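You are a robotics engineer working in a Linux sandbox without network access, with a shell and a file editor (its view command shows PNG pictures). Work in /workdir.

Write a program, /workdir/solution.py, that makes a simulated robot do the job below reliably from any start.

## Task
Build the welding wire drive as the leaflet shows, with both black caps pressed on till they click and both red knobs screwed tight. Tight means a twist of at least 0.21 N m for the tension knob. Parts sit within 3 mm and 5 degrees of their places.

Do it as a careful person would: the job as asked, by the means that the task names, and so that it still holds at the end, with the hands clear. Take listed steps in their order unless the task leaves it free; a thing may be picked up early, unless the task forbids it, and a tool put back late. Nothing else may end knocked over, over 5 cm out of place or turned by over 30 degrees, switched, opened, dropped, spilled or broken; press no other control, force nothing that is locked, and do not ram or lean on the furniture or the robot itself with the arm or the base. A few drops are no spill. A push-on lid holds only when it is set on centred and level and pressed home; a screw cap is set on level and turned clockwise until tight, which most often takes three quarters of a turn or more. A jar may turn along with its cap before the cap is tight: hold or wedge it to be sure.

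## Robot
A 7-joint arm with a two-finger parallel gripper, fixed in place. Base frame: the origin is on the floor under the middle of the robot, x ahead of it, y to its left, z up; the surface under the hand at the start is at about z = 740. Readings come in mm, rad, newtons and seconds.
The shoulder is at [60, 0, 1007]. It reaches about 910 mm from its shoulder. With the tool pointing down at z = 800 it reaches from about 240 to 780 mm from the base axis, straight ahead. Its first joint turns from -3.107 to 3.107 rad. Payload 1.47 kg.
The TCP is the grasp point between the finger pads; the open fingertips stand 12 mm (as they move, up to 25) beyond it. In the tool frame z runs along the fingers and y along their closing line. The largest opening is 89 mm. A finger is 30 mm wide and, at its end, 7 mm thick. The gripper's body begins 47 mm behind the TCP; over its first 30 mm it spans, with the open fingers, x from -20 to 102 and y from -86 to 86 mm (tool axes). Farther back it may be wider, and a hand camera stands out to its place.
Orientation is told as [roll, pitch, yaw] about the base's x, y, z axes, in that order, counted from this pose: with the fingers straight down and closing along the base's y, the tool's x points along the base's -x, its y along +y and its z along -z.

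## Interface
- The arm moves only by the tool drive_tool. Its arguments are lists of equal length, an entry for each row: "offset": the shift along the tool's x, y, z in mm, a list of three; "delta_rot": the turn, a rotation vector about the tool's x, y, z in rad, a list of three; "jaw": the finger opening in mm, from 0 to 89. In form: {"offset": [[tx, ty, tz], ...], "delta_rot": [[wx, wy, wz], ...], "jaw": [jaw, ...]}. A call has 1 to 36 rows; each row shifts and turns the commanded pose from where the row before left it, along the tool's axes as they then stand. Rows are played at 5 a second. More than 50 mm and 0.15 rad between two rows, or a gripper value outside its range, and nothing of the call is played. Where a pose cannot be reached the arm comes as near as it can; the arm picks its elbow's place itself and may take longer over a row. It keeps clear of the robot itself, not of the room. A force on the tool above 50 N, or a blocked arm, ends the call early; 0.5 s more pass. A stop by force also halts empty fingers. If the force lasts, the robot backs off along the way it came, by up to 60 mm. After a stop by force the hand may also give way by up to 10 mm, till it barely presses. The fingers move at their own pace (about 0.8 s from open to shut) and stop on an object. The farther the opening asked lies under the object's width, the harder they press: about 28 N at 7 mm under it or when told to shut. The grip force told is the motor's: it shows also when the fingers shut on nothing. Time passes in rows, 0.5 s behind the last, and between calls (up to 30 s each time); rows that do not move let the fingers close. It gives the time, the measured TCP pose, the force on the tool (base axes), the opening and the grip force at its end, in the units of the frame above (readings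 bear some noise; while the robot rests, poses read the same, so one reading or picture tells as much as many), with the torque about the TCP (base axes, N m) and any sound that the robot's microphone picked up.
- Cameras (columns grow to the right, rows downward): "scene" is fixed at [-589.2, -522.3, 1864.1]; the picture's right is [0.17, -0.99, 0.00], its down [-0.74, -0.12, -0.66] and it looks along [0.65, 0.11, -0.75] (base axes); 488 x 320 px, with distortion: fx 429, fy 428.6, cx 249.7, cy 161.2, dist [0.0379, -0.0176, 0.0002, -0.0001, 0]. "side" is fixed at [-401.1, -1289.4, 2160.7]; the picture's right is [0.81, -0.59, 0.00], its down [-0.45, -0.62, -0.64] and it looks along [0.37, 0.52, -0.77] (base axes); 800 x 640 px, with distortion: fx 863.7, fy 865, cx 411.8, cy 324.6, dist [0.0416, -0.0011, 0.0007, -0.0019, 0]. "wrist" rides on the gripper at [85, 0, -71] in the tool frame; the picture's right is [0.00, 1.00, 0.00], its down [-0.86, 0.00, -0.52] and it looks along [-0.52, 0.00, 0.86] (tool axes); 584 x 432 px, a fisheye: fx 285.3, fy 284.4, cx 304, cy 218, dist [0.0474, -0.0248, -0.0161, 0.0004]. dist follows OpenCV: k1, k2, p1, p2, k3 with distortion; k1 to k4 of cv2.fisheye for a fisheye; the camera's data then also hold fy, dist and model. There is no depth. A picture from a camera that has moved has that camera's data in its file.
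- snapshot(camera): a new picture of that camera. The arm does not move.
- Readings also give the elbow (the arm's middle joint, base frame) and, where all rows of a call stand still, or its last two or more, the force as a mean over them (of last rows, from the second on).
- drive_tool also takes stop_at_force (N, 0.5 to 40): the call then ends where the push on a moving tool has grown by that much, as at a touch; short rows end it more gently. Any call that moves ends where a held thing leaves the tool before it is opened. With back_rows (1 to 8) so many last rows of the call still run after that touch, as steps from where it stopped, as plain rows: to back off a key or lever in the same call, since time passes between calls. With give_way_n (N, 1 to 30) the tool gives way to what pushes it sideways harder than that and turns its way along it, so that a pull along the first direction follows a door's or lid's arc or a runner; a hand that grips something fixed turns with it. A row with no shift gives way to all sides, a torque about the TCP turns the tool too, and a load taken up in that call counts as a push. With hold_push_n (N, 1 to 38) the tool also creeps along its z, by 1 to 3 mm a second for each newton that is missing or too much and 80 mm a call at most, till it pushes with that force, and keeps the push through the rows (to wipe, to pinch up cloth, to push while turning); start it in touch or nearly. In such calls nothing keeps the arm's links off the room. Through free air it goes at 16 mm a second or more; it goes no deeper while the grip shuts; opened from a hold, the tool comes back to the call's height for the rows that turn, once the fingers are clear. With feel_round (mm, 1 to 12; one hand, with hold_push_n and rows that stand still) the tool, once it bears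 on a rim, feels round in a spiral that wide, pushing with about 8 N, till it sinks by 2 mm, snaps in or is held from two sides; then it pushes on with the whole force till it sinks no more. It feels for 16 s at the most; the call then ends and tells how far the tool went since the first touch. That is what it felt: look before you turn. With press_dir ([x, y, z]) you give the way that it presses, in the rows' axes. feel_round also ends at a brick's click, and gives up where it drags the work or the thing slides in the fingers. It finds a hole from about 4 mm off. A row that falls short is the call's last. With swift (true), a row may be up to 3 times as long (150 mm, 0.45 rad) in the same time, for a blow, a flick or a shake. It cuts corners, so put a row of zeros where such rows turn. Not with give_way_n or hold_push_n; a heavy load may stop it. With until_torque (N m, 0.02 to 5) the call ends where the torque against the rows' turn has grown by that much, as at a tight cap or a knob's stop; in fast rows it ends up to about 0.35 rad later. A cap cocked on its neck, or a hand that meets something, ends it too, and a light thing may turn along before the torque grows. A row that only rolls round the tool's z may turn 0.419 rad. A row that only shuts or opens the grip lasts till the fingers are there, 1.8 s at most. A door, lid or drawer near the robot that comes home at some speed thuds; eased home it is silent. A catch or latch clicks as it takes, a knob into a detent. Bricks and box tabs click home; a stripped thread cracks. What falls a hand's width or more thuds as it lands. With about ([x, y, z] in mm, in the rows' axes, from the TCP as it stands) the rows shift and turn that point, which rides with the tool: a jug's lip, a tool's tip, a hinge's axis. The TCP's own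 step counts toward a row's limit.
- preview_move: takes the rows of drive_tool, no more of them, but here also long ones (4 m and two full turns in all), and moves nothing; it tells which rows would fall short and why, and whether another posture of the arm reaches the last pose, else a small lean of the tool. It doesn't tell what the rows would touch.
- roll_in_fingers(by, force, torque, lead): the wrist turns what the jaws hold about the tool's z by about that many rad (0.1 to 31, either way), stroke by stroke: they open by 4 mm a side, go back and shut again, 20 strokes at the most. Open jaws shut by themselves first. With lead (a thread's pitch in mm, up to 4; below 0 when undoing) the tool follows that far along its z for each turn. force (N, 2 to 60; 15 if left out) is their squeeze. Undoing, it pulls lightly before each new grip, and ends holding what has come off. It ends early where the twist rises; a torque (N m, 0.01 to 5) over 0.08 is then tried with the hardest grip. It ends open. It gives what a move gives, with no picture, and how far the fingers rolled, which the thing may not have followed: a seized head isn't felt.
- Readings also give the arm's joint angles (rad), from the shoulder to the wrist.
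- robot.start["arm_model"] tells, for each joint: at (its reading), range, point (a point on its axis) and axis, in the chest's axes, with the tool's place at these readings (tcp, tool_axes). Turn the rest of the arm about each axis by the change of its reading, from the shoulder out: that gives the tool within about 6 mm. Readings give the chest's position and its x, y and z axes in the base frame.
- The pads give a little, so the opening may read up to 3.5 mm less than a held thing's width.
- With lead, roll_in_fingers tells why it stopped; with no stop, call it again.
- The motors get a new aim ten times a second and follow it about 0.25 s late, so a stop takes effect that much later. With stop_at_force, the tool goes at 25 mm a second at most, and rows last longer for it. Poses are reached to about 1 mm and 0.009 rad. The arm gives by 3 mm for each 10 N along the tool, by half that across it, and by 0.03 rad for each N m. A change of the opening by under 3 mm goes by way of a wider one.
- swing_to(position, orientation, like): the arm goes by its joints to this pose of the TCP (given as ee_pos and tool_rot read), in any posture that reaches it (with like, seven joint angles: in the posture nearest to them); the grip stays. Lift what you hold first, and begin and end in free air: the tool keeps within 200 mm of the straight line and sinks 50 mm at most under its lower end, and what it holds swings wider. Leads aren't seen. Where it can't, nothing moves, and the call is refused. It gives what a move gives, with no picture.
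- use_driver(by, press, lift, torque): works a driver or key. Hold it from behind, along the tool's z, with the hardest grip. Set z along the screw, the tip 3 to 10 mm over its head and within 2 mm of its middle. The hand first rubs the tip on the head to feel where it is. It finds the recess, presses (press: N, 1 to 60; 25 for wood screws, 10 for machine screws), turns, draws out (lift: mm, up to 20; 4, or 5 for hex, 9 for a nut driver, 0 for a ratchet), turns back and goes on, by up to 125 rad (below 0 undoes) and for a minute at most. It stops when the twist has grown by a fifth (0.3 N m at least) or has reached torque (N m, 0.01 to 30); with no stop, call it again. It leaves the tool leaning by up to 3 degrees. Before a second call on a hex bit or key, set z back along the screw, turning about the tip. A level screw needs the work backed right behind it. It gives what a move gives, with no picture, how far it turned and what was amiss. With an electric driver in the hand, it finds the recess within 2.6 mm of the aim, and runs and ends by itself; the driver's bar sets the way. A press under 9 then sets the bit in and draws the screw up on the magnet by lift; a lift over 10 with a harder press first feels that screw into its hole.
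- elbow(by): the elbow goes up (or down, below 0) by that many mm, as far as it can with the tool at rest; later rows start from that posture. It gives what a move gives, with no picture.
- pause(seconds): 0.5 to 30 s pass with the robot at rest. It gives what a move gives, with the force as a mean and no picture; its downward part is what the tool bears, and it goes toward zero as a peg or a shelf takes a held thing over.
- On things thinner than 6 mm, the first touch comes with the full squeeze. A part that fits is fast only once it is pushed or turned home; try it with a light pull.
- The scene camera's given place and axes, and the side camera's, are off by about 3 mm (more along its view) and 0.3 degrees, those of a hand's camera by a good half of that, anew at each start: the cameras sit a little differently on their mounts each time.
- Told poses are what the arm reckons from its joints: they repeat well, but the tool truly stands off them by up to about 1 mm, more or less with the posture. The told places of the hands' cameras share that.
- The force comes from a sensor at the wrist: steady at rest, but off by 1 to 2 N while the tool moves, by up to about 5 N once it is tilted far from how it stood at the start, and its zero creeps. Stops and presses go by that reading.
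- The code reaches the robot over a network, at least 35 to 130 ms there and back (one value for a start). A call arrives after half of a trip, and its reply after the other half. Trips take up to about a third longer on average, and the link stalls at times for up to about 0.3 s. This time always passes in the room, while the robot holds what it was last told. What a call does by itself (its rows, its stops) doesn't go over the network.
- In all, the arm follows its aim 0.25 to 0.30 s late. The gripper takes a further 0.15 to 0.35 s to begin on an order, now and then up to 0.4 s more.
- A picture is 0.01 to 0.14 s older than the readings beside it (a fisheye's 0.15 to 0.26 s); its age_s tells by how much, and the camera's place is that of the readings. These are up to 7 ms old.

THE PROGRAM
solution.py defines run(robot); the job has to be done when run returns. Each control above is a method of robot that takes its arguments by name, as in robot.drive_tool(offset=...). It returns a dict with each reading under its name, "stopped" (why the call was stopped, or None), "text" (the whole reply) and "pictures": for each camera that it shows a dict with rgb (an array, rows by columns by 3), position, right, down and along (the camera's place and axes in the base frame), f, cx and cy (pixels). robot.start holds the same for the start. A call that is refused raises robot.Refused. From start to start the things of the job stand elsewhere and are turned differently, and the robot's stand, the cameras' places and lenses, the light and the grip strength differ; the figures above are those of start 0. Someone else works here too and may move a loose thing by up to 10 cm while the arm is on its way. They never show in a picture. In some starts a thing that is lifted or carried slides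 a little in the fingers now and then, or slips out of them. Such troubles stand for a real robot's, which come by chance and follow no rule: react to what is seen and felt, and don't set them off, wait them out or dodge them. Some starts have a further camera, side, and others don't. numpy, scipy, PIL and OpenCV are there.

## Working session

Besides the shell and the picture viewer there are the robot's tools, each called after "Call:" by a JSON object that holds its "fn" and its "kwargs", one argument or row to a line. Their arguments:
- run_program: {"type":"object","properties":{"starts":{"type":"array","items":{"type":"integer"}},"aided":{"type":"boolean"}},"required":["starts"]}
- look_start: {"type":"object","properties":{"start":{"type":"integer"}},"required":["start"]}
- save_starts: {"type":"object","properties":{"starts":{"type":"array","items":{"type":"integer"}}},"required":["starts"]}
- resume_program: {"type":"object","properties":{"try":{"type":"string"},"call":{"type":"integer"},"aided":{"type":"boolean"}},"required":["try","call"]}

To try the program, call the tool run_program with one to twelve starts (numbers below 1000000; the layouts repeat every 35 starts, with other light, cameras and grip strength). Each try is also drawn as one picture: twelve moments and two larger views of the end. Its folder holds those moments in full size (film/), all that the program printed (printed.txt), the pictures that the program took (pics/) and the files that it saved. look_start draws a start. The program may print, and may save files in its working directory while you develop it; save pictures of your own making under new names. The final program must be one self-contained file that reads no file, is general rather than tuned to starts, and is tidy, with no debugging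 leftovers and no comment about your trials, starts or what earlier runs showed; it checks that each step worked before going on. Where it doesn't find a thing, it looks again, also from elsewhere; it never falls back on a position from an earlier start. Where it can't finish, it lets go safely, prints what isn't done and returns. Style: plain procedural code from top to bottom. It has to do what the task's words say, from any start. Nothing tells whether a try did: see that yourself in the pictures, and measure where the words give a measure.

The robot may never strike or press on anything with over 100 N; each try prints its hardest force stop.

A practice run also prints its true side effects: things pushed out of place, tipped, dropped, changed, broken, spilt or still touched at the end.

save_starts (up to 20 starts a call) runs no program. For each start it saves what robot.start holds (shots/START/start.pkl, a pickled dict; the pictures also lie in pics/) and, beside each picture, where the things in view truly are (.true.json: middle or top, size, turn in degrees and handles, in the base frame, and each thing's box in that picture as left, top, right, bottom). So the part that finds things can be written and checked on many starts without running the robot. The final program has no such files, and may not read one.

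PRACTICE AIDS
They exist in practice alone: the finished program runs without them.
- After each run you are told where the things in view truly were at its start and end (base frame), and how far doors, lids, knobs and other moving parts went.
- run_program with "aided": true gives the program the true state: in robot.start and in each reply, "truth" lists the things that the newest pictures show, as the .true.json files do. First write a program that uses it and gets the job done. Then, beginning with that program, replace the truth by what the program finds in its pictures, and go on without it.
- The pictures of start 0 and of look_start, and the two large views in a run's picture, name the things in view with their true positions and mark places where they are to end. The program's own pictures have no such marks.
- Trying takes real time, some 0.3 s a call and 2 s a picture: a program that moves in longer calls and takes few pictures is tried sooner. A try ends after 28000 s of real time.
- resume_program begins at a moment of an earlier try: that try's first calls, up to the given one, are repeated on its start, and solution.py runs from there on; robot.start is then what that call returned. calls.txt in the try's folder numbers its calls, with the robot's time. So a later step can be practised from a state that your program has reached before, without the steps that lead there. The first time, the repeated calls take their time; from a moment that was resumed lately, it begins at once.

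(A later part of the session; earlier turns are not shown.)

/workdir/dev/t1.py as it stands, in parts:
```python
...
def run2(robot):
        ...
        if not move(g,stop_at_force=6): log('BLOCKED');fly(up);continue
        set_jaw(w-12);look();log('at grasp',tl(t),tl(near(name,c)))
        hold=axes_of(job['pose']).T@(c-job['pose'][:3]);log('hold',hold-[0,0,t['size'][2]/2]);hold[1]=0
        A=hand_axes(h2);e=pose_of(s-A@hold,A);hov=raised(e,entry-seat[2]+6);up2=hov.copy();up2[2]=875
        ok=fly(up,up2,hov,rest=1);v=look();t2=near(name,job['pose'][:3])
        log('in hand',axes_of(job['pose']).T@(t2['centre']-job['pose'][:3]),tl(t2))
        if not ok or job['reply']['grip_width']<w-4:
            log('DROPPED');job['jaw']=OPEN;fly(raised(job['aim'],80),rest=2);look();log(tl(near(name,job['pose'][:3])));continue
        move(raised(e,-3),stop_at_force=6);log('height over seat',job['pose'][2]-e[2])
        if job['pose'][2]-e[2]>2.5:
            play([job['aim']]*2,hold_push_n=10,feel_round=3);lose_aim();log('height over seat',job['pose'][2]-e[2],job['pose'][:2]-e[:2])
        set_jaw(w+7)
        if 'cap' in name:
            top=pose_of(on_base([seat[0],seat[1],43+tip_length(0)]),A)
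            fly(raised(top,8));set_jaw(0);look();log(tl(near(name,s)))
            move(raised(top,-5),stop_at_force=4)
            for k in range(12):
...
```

Call:
{"fn": "run_program", "kwargs": {
  "starts": [9,11,13,24,33,16,21,18],
  "aided": true
}}

```text
start 9: the program ran to its end; ended at 163 s after 118 calls; force stops 0; side effects: none; picture: runs/010_start9/film.png
truly, at the start (base frame, mm): wire drive base middle [421.0, 351.0, 783.0], turned -37.0 degrees; drive pinion middle [247.0, 280.0, 752.0], turned -21.0 degrees; wire guide middle [278.0, 196.0, 757.0], turned 129.0 degrees; roll gear middle [162.0, 331.0, 752.0], turned 91.0 degrees; feed roll middle [422.0, 615.0, 747.0], turned -42.0 degrees; pressure arm middle [355.0, 139.0, 752.0], turned 126.0 degrees; wire guide middle [159.0, 594.0, 757.0], turned -25.0 degrees; roll gear middle [93.0, 421.0, 752.0], turned 83.0 degrees; feed roll middle [14.0, 510.0, 747.0], turned 176.0 degrees; pressure arm middle [512.0, 86.0, 752.0], turned -167.0 degrees; roll cap middle [603.0, -3.0, 748.0], turned -26.0 degrees; tension knob middle [625.0, -63.0, 752.0], turned 121.0 degrees; roll cap middle [632.0, 268.0, 748.0], turned 126.0 degrees; tension knob middle [642.0, 122.0, 752.0], turned -98.0 degrees
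truly, at the end (base frame, mm): wire drive base middle [421.0, 351.0, 783.0], turned -36.0 degrees; drive pinion middle [370.0, 303.0, 788.0], turned -23.0 degrees; wire guide middle [395.0, 337.0, 784.0], turned 144.0 degrees; roll gear middle [347.0, 348.0, 788.0], turned 71.0 degrees; feed roll middle [422.0, 615.0, 747.0], turned -42.0 degrees; pressure arm middle [372.0, 380.0, 800.0], turned 144.0 degrees; wire guide middle [315.0, 397.0, 784.0], turned -36.0 degrees; roll gear middle [93.0, 421.0, 752.0], turned 83.0 degrees; feed roll middle [346.0, 348.0, 793.0], turned 41.0 degrees; pressure arm middle [512.0, 86.0, 752.0], turned -167.0 degrees; roll cap middle [347.0, 348.0, 810.0], turned -61.0 degrees; tension knob middle [625.0, -63.0, 752.0], turned 121.0 degrees; roll cap middle [632.0, 268.0, 748.0], turned 126.0 degrees; tension knob middle [642.0, 122.0, 752.0], turned -98.0 degrees; leaflet middle [680.0, 479.0, 873.0], turned -35.0 degrees

start 11: the program ran to its end; ended at 160 s after 107 calls; force stops 0; side effects: none; picture: runs/010_start11/film.png
truly, at the start (base frame, mm): wire drive base middle [365.0, 421.0, 783.0], turned -51.0 degrees; drive pinion middle [124.0, 425.0, 752.0], turned -110.0 degrees; wire guide middle [239.0, 651.0, 755.0], turned -129.0 degrees; roll gear middle [53.0, 669.0, 752.0], turned 71.0 degrees; feed roll middle [55.0, 479.0, 747.0], turned 116.0 degrees; pressure arm middle [703.0, 152.0, 752.0], turned 34.0 degrees; wire guide middle [127.0, 585.0, 757.0], turned -170.0 degrees; roll gear middle [-36.0, 570.0, 752.0], turned -71.0 degrees; feed roll middle [260.0, 266.0, 747.0], turned 134.0 degrees; pressure arm middle [516.0, 150.0, 752.0], turned 117.0 degrees; roll cap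 middle [453.0, 103.0, 748.0], turned 53.0 degrees; tension knob middle [396.0, 200.0, 752.0], turned -138.0 degrees; roll cap middle [607.0, 83.0, 748.0], turned -125.0 degrees; tension knob middle [634.0, 235.0, 752.0], turned -59.0 degrees
truly, at the end (base frame, mm): wire drive base middle [365.0, 421.0, 783.0], turned -51.0 degrees; drive pinion middle [305.0, 387.0, 788.0], turned -154.0 degrees; wire guide middle [239.0, 651.0, 755.0], turned -129.0 degrees; roll gear middle [53.0, 669.0, 752.0], turned 71.0 degrees; feed roll middle [55.0, 479.0, 747.0], turned 116.0 degrees; pressure arm middle [703.0, 152.0, 752.0], turned 34.0 degrees; wire guide middle [338.0, 414.0, 784.0], turned 130.0 degrees; roll gear middle [293.0, 436.0, 788.0], turned -128.0 degrees; feed roll middle [294.0, 436.0, 793.0], turned -150.0 degrees; pressure arm middle [325.0, 461.0, 800.0], turned -51.0 degrees; roll cap middle [293.0, 436.0, 810.0], turned 168.0 degrees; tension knob middle [396.0, 200.0, 752.0], turned -138.0 degrees; roll cap middle [607.0, 83.0, 748.0], turned -125.0 degrees; tension knob middle [634.0, 235.0, 752.0], turned -59.0 degrees; leaflet middle [501.0, 637.0, 873.0], turned -51.0 degrees

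start 13: the program ran to its end; ended at 143 s after 106 calls; force stops 0; side effects: none; picture: runs/010_start13/film.png
truly, at the start (base frame, mm): wire drive base middle [507.0, -49.0, 783.0], turned 88.0 degrees; drive pinion middle [420.0, 136.0, 752.0], turned 21.0 degrees; wire guide middle [434.0, 257.0, 755.0], turned -126.0 degrees; roll gear middle [567.0, 320.0, 752.0], turned -84.0 degrees; feed roll middle [324.0, 223.0, 747.0], turned -3.0 degrees; pressure arm middle [417.0, -360.0, 752.0], turned 83.0 degrees; wire guide middle [291.0, 356.0, 757.0], turned -59.0 degrees; roll gear middle [314.0, 12.0, 752.0], turned 39.0 degrees; feed roll middle [379.0, 354.0, 747.0], turned 36.0 degrees; pressure arm middle [337.0, -276.0, 752.0], turned -88.0 degrees; roll cap middle [479.0, -338.0, 748.0], turned -78.0 degrees; tension knob middle [330.0, -373.0, 752.0], turned -75.0 degrees; roll cap middle [576.0, -352.0, 748.0], turned 174.0 degrees; tension knob middle [589.0, -234.0, 752.0], turned -108.0 degrees; green plug middle [326.0, -583.0, 749.0], turned 0.0 degrees; red plug middle [398.0, -583.0, 749.0], turned 0.0 degrees
truly, at the end (base frame, mm): wire drive base middle [507.0, -49.0, 783.0], turned 88.0 degrees; drive pinion middle [576.0, -63.0, 788.0], turned -1.0 degrees; wire guide middle [434.0, 257.0, 755.0], turned -126.0 degrees; roll gear middle [567.0, 320.0, 752.0], turned -84.0 degrees; feed roll middle [552.0, -107.0, 793.0], turned -136.0 degrees; pressure arm middle [417.0, -360.0, 752.0], turned 83.0 degrees; wire guide middle [533.0, -62.0, 784.0], turned -92.0 degrees; roll gear middle [552.0, -107.0, 788.0], turned 35.0 degrees; feed roll middle [379.0, 354.0, 747.0], turned 36.0 degrees; pressure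 arm middle [511.0, -107.0, 800.0], turned -92.0 degrees; roll cap middle [552.0, -108.0, 810.0], turned -132.0 degrees; tension knob middle [330.0, -373.0, 752.0], turned -75.0 degrees; roll cap middle [576.0, -352.0, 748.0], turned 174.0 degrees; tension knob middle [589.0, -234.0, 752.0], turned -108.0 degrees; leaflet middle [772.0, -96.0, 873.0], turned -85.0 degrees

start 24: the program ran to its end; ended at 159 s after 107 calls; force stops 0; side effects: none; picture: runs/010_start24/film.png
truly, at the start (base frame, mm): wire drive base middle [304.0, -371.0, 783.0], turned -129.0 degrees; drive pinion middle [419.0, -156.0, 752.0], turned -138.0 degrees; wire guide middle [496.0, -28.0, 757.0], turned 91.0 degrees; roll gear middle [385.0, -88.0, 752.0], turned 57.0 degrees; feed roll middle [493.0, 83.0, 747.0], turned 148.0 degrees; pressure arm middle [77.0, -338.0, 752.0], turned -122.0 degrees; wire guide middle [516.0, -306.0, 747.0], turned 50.0 degrees; roll gear middle [272.0, -165.0, 752.0], turned -96.0 degrees; feed roll middle [606.0, -310.0, 747.0], turned 69.0 degrees; pressure arm middle [179.0, -252.0, 752.0], turned -98.0 degrees; roll cap middle [-90.0, -543.0, 748.0], turned -142.0 degrees; tension knob middle [151.0, -560.0, 752.0], turned -103.0 degrees; roll cap middle [109.0, -521.0, 748.0], turned -35.0 degrees; tension knob middle [84.0, -571.0, 752.0], turned 117.0 degrees; leaflet middle [402.0, -625.0, 873.0], turned -133.0 degrees
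truly, at the end (base frame, mm): wire drive base middle [304.0, -371.0, 783.0], turned -129.0 degrees; drive pinion middle [259.0, -318.0, 788.0], turned -153.0 degrees; wire guide middle [292.0, -345.0, 784.0], turned 51.0 degrees; roll gear middle [385.0, -88.0, 752.0], turned 57.0 degrees; feed roll middle [305.0, -297.0, 793.0], turned 7.0 degrees; pressure arm middle [77.0, -338.0, 752.0], turned -122.0 degrees; wire guide middle [516.0, -306.0, 747.0], turned 50.0 degrees; roll gear middle [305.0, -297.0, 788.0], turned -97.0 degrees; feed roll middle [606.0, -310.0, 747.0], turned 69.0 degrees; pressure arm middle [336.0, -322.0, 800.0], turned -130.0 degrees; roll cap middle [-90.0, -543.0, 748.0], turned -142.0 degrees; tension knob middle [151.0, -560.0, 752.0], turned -103.0 degrees; roll cap middle [304.0, -297.0, 810.0], turned -79.0 degrees; tension knob middle [84.0, -571.0, 752.0], turned 117.0 degrees; leaflet middle [402.0, -625.0, 873.0], turned -133.0 degrees

start 33: the program ran to its end; ended at 198 s after 121 calls; force stops 0; side effects: none; picture: runs/010_start33/film.png
truly, at the start (base frame, mm): wire drive base middle [650.0, 65.0, 783.0], turned -94.0 degrees; drive pinion middle [494.0, 367.0, 752.0], turned -56.0 degrees; wire guide middle [432.0, 424.0, 757.0], turned 33.0 degrees; roll gear middle [474.0, 143.0, 752.0], turned -144.0 degrees; feed roll middle [402.0, 242.0, 747.0], turned -59.0 degrees; pressure arm middle [578.0, -253.0, 752.0], turned 64.0 degrees; wire guide middle [482.0, 281.0, 757.0], turned -20.0 degrees; roll gear middle [770.0, 508.0, 752.0], turned 153.0 degrees; feed roll middle [554.0, 256.0, 747.0], turned 25.0 degrees; pressure arm middle [459.0, -41.0, 752.0], turned 48.0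 degrees; roll cap middle [592.0, -134.0, 748.0], turned -90.0 degrees; tension knob middle [743.0, -251.0, 752.0], turned 146.0 degrees; roll cap middle [447.0, -293.0, 748.0], turned -66.0 degrees; tension knob middle [466.0, -182.0, 752.0], turned -114.0 degrees
truly, at the end (base frame, mm): wire drive base middle [650.0, 65.0, 783.0], turned -94.0 degrees; drive pinion middle [583.0, 82.0, 788.0], turned -103.0 degrees; wire guide middle [631.0, 179.0, 784.0], turned -94.0 degrees; roll gear middle [607.0, 126.0, 788.0], turned -167.0 degrees; feed roll middle [607.0, 126.0, 793.0], turned -9.0 degrees; pressure arm middle [578.0, -253.0, 752.0], turned 64.0 degrees; wire guide middle [625.0, 79.0, 784.0], turned -94.0 degrees; roll gear middle [770.0, 508.0, 752.0], turned 153.0 degrees; feed roll middle [554.0, 256.0, 747.0], turned 25.0 degrees; pressure arm middle [648.0, 123.0, 800.0], turned 86.0 degrees; roll cap middle [592.0, -134.0, 748.0], turned -90.0 degrees; tension knob middle [743.0, -251.0, 752.0], turned 146.0 degrees; roll cap middle [607.0, 126.0, 810.0], turned 57.0 degrees; tension knob middle [466.0, -182.0, 752.0], turned -114.0 degrees; leaflet middle [936.0, 79.0, 873.0], turned -101.0 degrees

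start 16: the program ran to its end; ended at 191 s after 119 calls; force stops 0; side effects: none; picture: runs/010_start16/film.png
truly, at the start (base frame, mm): wire drive base middle [595.0, 217.0, 783.0], turned -32.0 degrees; drive pinion middle [386.0, 180.0, 752.0], turned -155.0 degrees; wire guide middle [326.0, 292.0, 757.0], turned -47.0 degrees; roll gear middle [486.0, 640.0, 752.0], turned -122.0 degrees; feed roll middle [380.0, 331.0, 747.0], turned -26.0 degrees; pressure arm middle [517.0, 28.0, 752.0], turned -37.0 degrees; wire guide middle [473.0, 508.0, 757.0], turned 42.0 degrees; roll gear middle [187.0, 442.0, 752.0], turned -162.0 degrees; feed roll middle [284.0, 394.0, 747.0], turned 60.0 degrees; pressure arm middle [716.0, -43.0, 752.0], turned -127.0 degrees; roll cap middle [883.0, -49.0, 748.0], turned 38.0 degrees; tension knob middle [874.0, 190.0, 752.0], turned 27.0 degrees; roll cap middle [731.0, -109.0, 748.0], turned -147.0 degrees; tension knob middle [671.0, 7.0, 752.0], turned -16.0 degrees; leaflet middle [739.0, 489.0, 873.0], turned -50.0 degrees
truly, at the end (base frame, mm): wire drive base middle [595.0, 217.0, 783.0], turned -32.0 degrees; drive pinion middle [548.0, 166.0, 788.0], turned -126.0 degrees; wire guide middle [570.0, 201.0, 784.0], turned -32.0 degrees; roll gear middle [486.0, 640.0, 752.0], turned -122.0 degrees; feed roll middle [380.0, 331.0, 747.0], turned -26.0 degrees; pressure arm middle [543.0, 243.0, 800.0], turned -32.0 degrees; wire guide middle [485.0, 254.0, 784.0], turned -32.0 degrees; roll gear middle [521.0, 207.0, 788.0], turned 179.0 degrees; feed roll middle [521.0, 207.0, 793.0], turned -28.0 degrees; pressure arm middle [716.0, -43.0, 752.0], turned -127.0 degrees;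 roll cap middle [883.0, -49.0, 748.0], turned 38.0 degrees; tension knob middle [874.0, 190.0, 752.0], turned 27.0 degrees; roll cap middle [521.0, 207.0, 811.0], turned -169.0 degrees; tension knob middle [671.0, 7.0, 752.0], turned -16.0 degrees; leaflet middle [739.0, 489.0, 873.0], turned -50.0 degrees

start 21: the program ran to its end; ended at 167 s after 109 calls; force stops 0; side effects: none; picture: runs/010_start21/film.png
truly, at the start (base frame, mm): wire drive base middle [361.0, 398.0, 783.0], turned -131.0 degrees; drive pinion middle [245.0, 680.0, 752.0], turned 156.0 degrees; wire guide middle [156.0, 605.0, 757.0], turned 110.0 degrees; roll gear middle [132.0, 392.0, 752.0], turned -40.0 degrees; feed roll middle [79.0, 338.0, 747.0], turned 27.0 degrees; pressure arm middle [251.0, 229.0, 752.0], turned 126.0 degrees; wire guide middle [64.0, 433.0, 757.0], turned -59.0 degrees; roll gear middle [161.0, 478.0, 752.0], turned -130.0 degrees; feed roll middle [112.0, 569.0, 747.0], turned 164.0 degrees; pressure arm middle [524.0, 189.0, 752.0], turned -93.0 degrees; roll cap middle [541.0, 9.0, 748.0], turned 106.0 degrees; tension knob middle [409.0, 245.0, 752.0], turned -133.0 degrees; roll cap middle [591.0, -74.0, 748.0], turned 50.0 degrees; tension knob middle [428.0, 95.0, 752.0], turned 106.0 degrees; green plug middle [678.0, -146.0, 749.0], turned 45.0 degrees; red plug middle [729.0, -95.0, 749.0], turned 45.0 degrees
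truly, at the end (base frame, mm): wire drive base middle [361.0, 398.0, 783.0], turned -131.0 degrees; drive pinion middle [245.0, 680.0, 752.0], turned 156.0 degrees; wire guide middle [416.0, 499.0, 784.0], turned -131.0 degrees; roll gear middle [364.0, 471.0, 788.0], turned 20.0 degrees; feed roll middle [364.0, 471.0, 793.0], turned -9.0 degrees; pressure arm middle [394.0, 445.0, 800.0], turned 48.0 degrees; wire guide middle [350.0, 425.0, 784.0], turned 49.0 degrees; roll gear middle [161.0, 478.0, 752.0], turned -130.0 degrees; feed roll middle [112.0, 569.0, 747.0], turned 164.0 degrees; pressure arm middle [524.0, 189.0, 752.0], turned -93.0 degrees; roll cap middle [364.0, 472.0, 810.0], turned 152.0 degrees; tension knob middle [409.0, 245.0, 752.0], turned -133.0 degrees; roll cap middle [591.0, -74.0, 748.0], turned 50.0 degrees; tension knob middle [428.0, 95.0, 752.0], turned 106.0 degrees; leaflet middle [606.0, 564.0, 873.0], turned -56.0 degrees

start 18: the program ran to its end; ended at 139 s after 105 calls; force stops 0; side effects: none; picture: runs/010_start18/film.png
truly, at the start (base frame, mm): wire drive base middle [356.0, 413.0, 783.0], turned -54.0 degrees; drive pinion middle [231.0, 671.0, 752.0], turned -150.0 degrees; wire guide middle [140.0, 501.0, 757.0], turned 21.0 degrees; roll gear middle [90.0, 452.0, 752.0], turned -143.0 degrees; feed roll middle [-5.0, 480.0, 747.0], turned 17.0 degrees; pressure arm middle [189.0, 342.0, 752.0], turned -58.0 degrees; wire guide middle [219.0, 791.0, 757.0], turned -137.0 degrees; roll gear middle [41.0, 638.0, 752.0], turned -12.0 degrees; feed roll middle [56.0, 731.0, 747.0], turned -37.0 degrees; pressure arm middle [501.0, 217.0, 752.0], turned 105.0 degrees; roll cap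 middle [349.0, 193.0, 748.0], turned -99.0 degrees; tension knob middle [526.0, 49.0, 752.0], turned 24.0 degrees; roll cap middle [461.0, 147.0, 748.0], turned 19.0 degrees; tension knob middle [250.0, 262.0, 752.0], turned -179.0 degrees; leaflet middle [572.0, 579.0, 873.0], turned -38.0 degrees
truly, at the end (base frame, mm): wire drive base middle [356.0, 413.0, 783.0], turned -54.0 degrees; drive pinion middle [293.0, 383.0, 788.0], turned 170.0 degrees; wire guide middle [327.0, 408.0, 784.0], turned -54.0 degrees; roll gear middle [284.0, 433.0, 788.0], turned 168.0 degrees; feed roll middle [284.0, 433.0, 793.0], turned 48.0 degrees; pressure arm middle [318.0, 456.0, 800.0], turned -55.0 degrees; wire guide middle [219.0, 791.0, 757.0], turned -137.0 degrees; roll gear middle [41.0, 638.0, 752.0], turned -12.0 degrees; feed roll middle [56.0, 731.0, 747.0], turned -37.0 degrees; pressure arm middle [501.0, 217.0, 752.0], turned 105.0 degrees; roll cap middle [285.0, 432.0, 810.0], turned -12.0 degrees; tension knob middle [526.0, 49.0, 752.0], turned 24.0 degrees; roll cap middle [461.0, 147.0, 748.0], turned 19.0 degrees; tension knob middle [250.0, 262.0, 752.0], turned -179.0 degrees; leaflet middle [572.0, 579.0, 873.0], turned -38.0 degrees
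```

```bash
cd /workdir; for d in $(ls -d runs/* | tail -8); do echo $d; grep  "calib\|MOVED\|DROPPED\|BLOCKED\|heard\|^.[0-9]*. 17\|left" $d/log.txt | sed 's/ q \[[^]]*\]//' | cut -c1-260; done
```

```text
runs/010_start11
[0] 1798025887.3
[21] calib [338.16 414.09 776.43  -0.88] [ 1.24 -0.26  0.43  0.01] [1.6  0.64 0.91] [0.88 1.62 1.53 0.99] 0.96
   . 76 116.9 run2 [292.0, 436.2, 829.9] F [0.2, 1.2, 0.5] T [0.02, -0.02, -0.01] w 26.8 28.0 the tool went since the first touch: [-0.9, -0.5, -8.7] heard: snap stopped in row 2: it sank and bears again, or is held from two sides; the commanded pose is now th
[107] 1798026033.86
runs/010_start13
[0] 1798025862.22
[21] calib [534.3  -62.29 774.95   1.53] [ 1.75  0.11 -1.05 -0.  ] [-0.2  -0.94  1.03] [-0.18 -1.    0.31  0.35] 0.94
   . 76 113.2 run2 [551.8, -107.6, 828.8] F [0.6, 0.4, 1.0] T [-0.03, -0.05, 0.0] w 26.8 27.9 the tool went since the first touch: [-2.6, 0.3, -9.9] heard: snap stopped in row 2: it sank and bears again, or is held from two sides; the commanded pose is now the
[106] 1798026006.21
runs/010_start16
[0] 1798025862.2
[21] calib [568.9  201.58 776.22  -0.55] [-1.72  0.01  0.22  0.  ] [ 0.99  0.97 -1.53] [-2.71  5.58  1.82 -0.59] 0.95
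   . 89 144.6 set_jaw<run2 [521.0, 207.4, 830.4] F [0.1, -0.4, -0.2] T [0.06, 0.01, -0.01] w 33.6 0.1 heard: snap
[119] 1798026061.9
runs/010_start18
[0] 1798025883.92
[21] calib [327.02 408.03 775.44  -0.95] [-0.6   0.2  -0.56 -0.01] [ 0.48 -0.38 -1.42] [-4.56  3.59 -2.66 -0.33] 0.91
   . 75 111.0 run2 [284.4, 433.0, 829.2] F [-0.1, -0.9, 0.5] T [0.16, -0.03, 0.0] w 26.8 27.3 the tool went since the first touch: [-0.1, -0.5, -0.7] heard: snap stopped in row 2: it sank and bears again, or is held from two sides; the commanded pose is now th
[105] 1798026018.48
runs/010_start21
[0] 1798025862.14
[21] calib [349.98 426.47 776.32  -2.3 ] [ 0.4   1.98  0.32 -0.01] [ 0.95  1.92 -2.92] [-0.87 -0.44  0.49  0.83] 0.94
   . 78 131.1 run2 [363.1, 471.0, 830.0] F [-0.1, 0.9, 0.0] T [0.0, -0.01, -0.01] w 26.5 27.9 the tool went since the first touch: [-0.5, -2.3, -10.1] heard: snap stopped in row 2: it sank and bears again, or is held from two sides; the commanded pose is now t
[109] 1798026017.82
runs/010_start24
[0] 1798025862.12
[21] calib [ 293.51 -345.98  774.41   -2.26] [ 1.85 -1.06 -1.59 -0.01] [ 1.    0.66 -2.62] [-2.54  2.35  2.98  0.7 ] 0.91
   . 78 125.8 run2 [305.6, -296.1, 829.4] F [1.1, -0.2, 0.5] T [-0.08, 0.08, 0.02] w 26.9 28.2 the tool went since the first touch: [-0.4, 1.4, -9.3] heard: snap stopped in row 2: it sank and bears again, or is held from two sides; the commanded pose is now th
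[107] 1798026025.19
runs/010_start33
[0] 1798025886.9
[21] calib [625.64  79.03 775.63  -1.63] [ 0.7  -0.25 -0.37  0.01] [ 0.86 -0.56  1.68] [-1.84 -0.68  0.83 -0.25] 0.81
   . 90 151.2 run2 [607.2, 125.5, 829.6] F [0.5, -0.1, 1.2] T [-0.1, -0.03, -0.01] w 26.8 28.4 the tool went since the first touch: [-2.6, 0.9, -10.1] heard: snap stopped in row 2: it sank and bears again, or is held from two sides; the commanded pose is now t
[121] 1798026093.28
runs/010_start9
[0] 1798025887.17
[21] calib [394.44 335.15 774.94  -0.64] [-0.93 -2.61 -1.06  0.01] [-0.68 -0.78 -0.83] [-0.39 -0.12 -0.34  0.26] 0.85
   . 87 130.1 run2 [347.0, 346.9, 829.9] F [1.5, 1.6, -1.4] T [-0.06, 0.01, 0.0] w 26.9 27.9 heard: snap stopped in row 1: touch
[118] 1798026043.27
```

```bash
cd /workdir; for d in runs/010_*; do echo $d; grep  "====\|height\|first touch" $d/log.txt | sed 's/.*first touch: \(\[[^]]*\]\).*/\1/; s/^\[[0-9]*\] //; s/height over seat//; s/===== .* /|/' | tr '\n' ' '; echo; done; sed -n '/===== roll cap/,/result/p' runs/010_start16/log.txt | sed 's/ q \[[^]]*\]//' | cut -c1-150; grep press runs/010_start9/log.txt runs/010_start11/log.txt -h; grep -h " err " runs/010_start16/log.txt | head -30
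```

```text
runs/010_start11
|guide  -0.42 |pinion  -0.43 |gear  24.47 [-0.9, -1.1, -14.5]  -1.03 [-1.51 -1.1 ] |roll  14.37 [-0.4, -1.6, -15.2]  -0.93 [-0.68 -0.95] |cap  6.97 [-0.9, -0.5, -8.7]  -1.73 [-1.53 -0.14] |arm  22.17 [-0.3, 0.0, -9.7]  -0.93 [-1.25 -0.08] 
runs/010_start13
|guide  0.95 |pinion  0.65 |gear  25.75 [-1.8, 0.0, -24.8]  0.95 [-1.73  0.39] |roll  15.95 [-1.8, 1.0, -15.0]  0.95 [-1.22  0.64] |cap  9.85 [-2.6, 0.3, -9.9]  -0.45 [-1.32  0.27] |arm  0.85 
runs/010_start16
|guide  -0.21 |guide  10.88 [1.1, -0.7, -8.9]  1.78 [ 0.68 -0.65] |pinion  25.68 [1.2, 0.3, -26.1]  -0.32 [1.72 0.29] |gear  25.08 [0.5, -1.5, -25.6]  -0.32 [ 1.68 -0.27] |roll  14.48 [0.3, -1.4, -8.2]  6.58 [ 1.01 -0.6 ] |cap  -0.82 |arm  3.68 [0.8, 0.6, -0.7]  2.88 [1.46 0.27] 
runs/010_start18
|guide  0.57 |pinion  0.46 |gear  0.56 |roll  14.76 [-1.4, 1.1, -0.9]  -0.54 [-0.74  1.05] |cap  7.16 [-0.1, -0.5, -0.7]  -1.34 [ 0.82 -0.48] |arm  0.56 
runs/010_start21
|guide  8.89 [0.2, -3.3, -9.0]  -0.41 [ 0.19 -2.97] |guide  8.67 [-0.8, -2.6, -9.0]  -0.33 [ 0.17 -1.97] |gear  34.38 [-1.3, -0.7, -25.6]  -0.22 [-0.72 -1.54] |roll  16.88 [-0.7, -1.8, -6.4]  10.38 [-0.27 -0.52] |cap  8.48 [-0.5, -2.3, -10.1]  -1.62 [-1.05 -2.15] |arm  23.78 [-1.1, -1.8, -23.7]  -0.32 [-0.4  -0.73] 
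runs/010_start24
|guide  9.68 [-0.9, 1.3, -8.5]  1.38 [-1.39  0.82] |pinion  27.19 [-1.6, 1.7, -26.3]  0.99 [-1.44  0.95] |gear  36.89 [-3.3, 2.8, -35.4]  1.29 [-2.3   2.08] |roll  16.59 [-1.0, 2.6, -15.2]  1.39 [-0.3   1.81] |cap  10.19 [-0.4, 1.4, -9.3]  0.39 [-0.89  1.89] |arm  24.99 [-0.8, 3.2, -23.9]  0.89 [-0.74  2.26] 
runs/010_start33
|guide  8.07 [-1.2, 0.3, -7.7]  0.37 [-1.84  0.4 ] |guide  6.98 [-1.7, -1.0, -0.2]  -0.02 [-1.88 -0.43] |pinion  26.07 [-1.9, 0.2, -17.6]  -0.33 [-1.43  0.71] |gear  24.97 [-1.1, -0.1, -0.2]  0.17 [-1.22  0.18] |roll  15.37 [-2.1, 1.1, -15.2]  0.27 [-1.01  1.53] |cap  8.97 [-2.6, 0.9, -10.1]  -1.13 [-0.88  0.77] |arm  8.37 [-0.7, 0.7, -0.2]  -0.13 [-1.16  0.93] 
runs/010_start9
|guide  0.85 |guide  10.08 [1.0, 1.2, -9.1]  1.18 [1.39 1.14] |pinion  26.86 [0.9, 1.7, -25.9]  0.86 [1.63 1.95] |gear  0.76 |roll  15.46 [-1.4, 1.0, -1.0]  0.06 [-0.08  2.17] |cap  -0.04 |arm  24.86 [0.3, 0.7, -9.7]  0.86 [1.03 1.7 ] 
[80] ===== roll cap
   . 81 134.1 fly<run2 [731.1, -108.8, 807.0] F [0.3, -0.2, -0.2] T [0.02, 0.05, -0.01] w 41.2 0.0
[81] err [ 0.1   0.2  -0.92 -2.55 -2.15  5.42] 2
   . 83 136.5 run2 [731.3, -109.3, 767.8] F [0.3, -0.3, -0.1] T [0.04, 0.03, 0.0] w 41.2 0.1
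   . 84 137.7 set_jaw<run2 [731.4, -109.3, 768.0] F [0.1, -0.2, 0.1] T [0.04, 0.02, -0.01] w 26.8 27.6
[85] at grasp ([731.0, -109.0, 748.0], -147.0, 0) ([731.0, -110.0, 748.0], -147.0, 0)
[85] hold [-0.55 -0.23 20.  ]
   . 86 141.5 fly<run2 [519.7, 207.5, 845.6] F [0.2, -0.2, -0.6] T [0.05, 0.02, -0.03] w 26.8 27.4
[86] err [-0.65 -0.12 -0.62  5.3   0.66 -2.75] 3
[87] in hand [ 0.48  0.31 19.6 ] ([520.0, 207.0, 826.0], -169.0, 0)
   . 88 143.0 run2 [521.2, 207.5, 830.4] F [0.5, -0.6, 4.3] T [0.04, 0.03, -0.01] w 26.8 28.1
[88] height over seat -0.82
   . 89 144.6 set_jaw<run2 [521.0, 207.4, 830.4] F [0.1, -0.4, -0.2] T [0.06, 0.01, -0.01] w 33.6 0.1 heard: snap
   . 90 145.4 fly<run2 [519.1, 207.8, 850.9] F [0.0, -0.2, -0.5] T [0.01, 0.01, -0.02] w 33.6 0.1
[90] err [-0.78 -0.11 -0.68 -5.71  0.22  2.23] 4
   . 91 146.8 set_jaw<run2 [519.6, 208.0, 851.6] F [0.3, -0.2, -0.2] T [0.02, 0.04, -0.02] w 0.0 22.5
[92] ([521.0, 207.0, 811.0], -169.0, 0)
   . 93 148.3 run2 [519.9, 208.1, 843.1] F [-0.2, -0.5, 0.8] T [0.03, 0.03, -0.01] w 0.0 22.3 stopped in row 1: touch
   . 94 149.1 run2 [520.1, 208.2, 843.1] F [-0.2, -0.3, 2.3] T [0.03, 0.01, -0.02] w 0.0 22.1
[94] press -0.48 [-0.2 -0.3  2.3] None
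   . 95 149.9 run2 [520.1, 208.2, 843.1] F [-1.9, -1.0, 6.3] T [0.0, 0.08, -0.02] w 0.0 22.3
[95] press -0.48 [-1.9 -1.   6.3] None
   . 96 150.8 run2 [520.1, 208.2, 843.1] F [-3.0, -1.6, 8.4] T [0.01, 0.09, -0.02] w 0.0 22.2
[96] press -0.48 [-3.  -1.6  8.4] None
   . 97 151.6 run2 [520.1, 208.2, 843.0] F [-4.9, -2.5, 12.0] T [0.0, 0.14, -0.03] w 0.0 23.0
[97] press -0.58 [-4.9 -2.5 12. ] None
   . 98 152.4 run2 [520.1, 208.3, 843.0] F [-5.8, -2.9, 14.0] T [-0.01, 0.18, -0.05] w 0.0 22.2
[98] press -0.58 [-5.8 -2.9 14. ] None
   . 99 153.2 run2 [520.1, 208.3, 843.0] F [-7.5, -3.7, 17.7] T [-0.05, 0.21, -0.03] w 0.0 21.9
[99] press -0.58 [-7.5 -3.7 17.7] None
   . 100 154.0 run2 [520.2, 208.3, 843.0] F [-8.4, -4.0, 19.3] T [-0.06, 0.23, -0.02] w 0.0 22.3
[100] press -0.58 [-8.4 -4.  19.3] None
   . 101 154.8 run2 [520.2, 208.3, 843.0] F [-10.1, -3.8, 22.9] T [-0.03, 0.29, -0.04] w 0.0 22.4
[101] press -0.58 [-10.1  -3.8  22.9] None
   . 102 155.7 run2 [520.3, 208.4, 843.0] F [-10.9, -4.1, 24.7] T [-0.05, 0.31, -0.03] w 0.0 21.3
[102] press -0.58 [-10.9  -4.1  24.7] None
   . 103 156.5 run2 [520.3, 208.4, 843.0] F [-12.6, -4.8, 28.2] T [-0.08, 0.37, -0.02] w 0.0 22.0
[103] press -0.58 [-12.6  -4.8  28.2] None
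   . 104 157.3 run2 [520.4, 208.5, 842.9] F [-13.6, -5.4, 30.4] T [-0.06, 0.36, -0.05] w 0.0 21.9
[104] press -0.68 [-13.6  -5.4  30.4] None
   . 105 158.1 run2 [520.4, 208.5, 842.9] F [-13.5, -5.6, 33.0] T [-0.06, 0.38, -0.04] w 0.0 22.2
[105] press -0.68 [-13.5  -5.6  33. ] None
   . 106 159.3 fly<run2 [519.4, 207.7, 875.1] F [-0.1, -0.2, -0.2] T [0.03, -0.02, -0.03] w 0.0 23.2
[106] err [-0.41 -0.2   0.1   1.8  -0.02 -0.2 ] 5
[107] result [-43.57 -20.63  34.78] ([521.0, 207.0, 811.0], -169.0, 0)
[93] press -0.6 [-1.2 -1.4  4.4] None
[94] press -0.6 [-1.9 -2.3  6.9] None
[95] press -0.7 [-2.8 -3.2  8.8] None
[96] press -0.7 [-4.  -4.8 13.1] None
[97] press -0.7 [-4.6 -5.3 15. ] None
[98] press -0.7 [-6.2 -7.4 19.5] None
[99] press -0.7 [-6.4 -7.7 21.1] None
[100] press -0.7 [-7.9 -9.4 25.7] None
[101] press -0.7 [ -8.3 -10.   27.4] None
[102] press -0.8 [ -8.4 -11.4  31.2] None
[103] press -0.8 [ -8.8 -12.   33. ] None
[104] press -0.8 [-10.3 -13.7  37.4] None
[106] ===== pressure arm
[82] press -2.29 [-0.4 -0.4  2.5] None
[83] press -2.29 [-1.1 -2.4  6.6] None
[84] press -2.29 [-1.  -1.1  7.4] None
[85] press -2.29 [-1.9 -2.7 11.1] None
[86] press -2.29 [-2.3 -3.6 13. ] None
[87] press -2.39 [-3.5 -5.5 17. ] None
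[88] press -2.39 [-3.9 -6.4 18.7] None
[89] press -2.39 [-4.9 -8.1 22.6] None
[90] press -2.39 [-5.2 -8.9 24.4] None
[91] press -2.39 [ -6.1 -10.6  28. ] None
[92] press -2.39 [ -6.6 -11.8  30. ] None
[93] press -2.49 [ -7.5 -13.6  33.9] None
[95] ===== pressure arm
[3] err [-0.03 -0.68  0.2   6.59  1.16  0.6 ] 21
[5] err [-0.2   0.99 -0.1   4.23 -2.22  2.99] 22
[7] err [-0.88  0.76 -0.4  -2.39 -0.84 -1.4 ] 23
[9] err [ 0.15 -0.52  0.   -0.39 -1.53  1.31] 24
[11] err [-0.54 -0.01 -0.8   1.61 -3.27  2.47] 25
[13] err [ 0.13 -0.03  0.   -0.98  5.07  4.14] 26
[14] err [-0.38  0.14 -0.4  -0.99  0.66  2.41] 27
[16] err [ 0.06 -0.15  0.66 -1.57  3.91  2.18] 28
[18] err [ 0.29 -0.15 -0.36 -1.01 -2.86 -0.05] 29
[20] err [-0.07 -0.39 -0.24  1.61 -3.58 -0.43] 30
[22] err [-1.04 -0.09 -0.47  2.1  -3.56 -0.59] 31
[27] err [ 0.01  0.44 -0.91  3.68  2.36 -3.8 ] 32
[31] err [-0.19  0.13 -0.4   1.66 -0.01  0.02] 33
[33] err [-1.45 -0.18 -0.27  4.76 -1.21  4.31] 34
[38] err [-1.12 -0.25 -0.12 -0.32  1.05  1.7 ] 35
[43] err [ 0.6  0.6 -0.3  1.   0.   0. ] 1
[45] err [-0.2   0.2  -0.06 -1.9   1.75  0.96] 2
[50] err [ 0.12 -0.31 -0.42 -1.32  1.06  1.7 ] 3
[55] err [ 0.1  0.   0.4 -0.   0.   0. ] 1
[57] err [-0.1  -0.4  -0.46  0.59  0.28  0.96] 2
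[62] err [ 0.48  0.23 -0.52 -1.32  1.7  -1.06] 3
[67] err [ 0.5 -0.2 -0.2  0.   0.   0. ] 1
[69] err [-0.9  -0.5   0.11 -3.25  0.    0.  ] 2
[74] err [ 0.11  0.1   0.28  1.29 -2.75 -0.65] 3
[79] err [-0.4  -0.1   0.5   0.01  0.69 -2.74] 1
[81] err [ 0.1   0.2  -0.92 -2.55 -2.15  5.42] 2
[86] err [-0.65 -0.12 -0.62  5.3   0.66 -2.75] 3
[90] err [-0.78 -0.11 -0.68 -5.71  0.22  2.23] 4
[106] err [-0.41 -0.2   0.1   1.8  -0.02 -0.2 ] 5
[108] err [-0.2  -0.1  -0.79  0.18  0.    0.  ] 6
```

```bash
cd /workdir && ls && ls dev runs | head -80
```

```text
dev
pics
runs
shots
solution.py
start0
v
dev:
a.py
ba.pkl
ba.py
cam0.py
lib0.py
m_cam.py
m_dev.py
m_head.py
m_motion.py
show.py
t1.py

runs:
003_start4
004_start4
005_start4
006_start4
008_start4
009_start4
010_start11
010_start13
010_start16
010_start18
010_start21
010_start24
010_start33
010_start9
```

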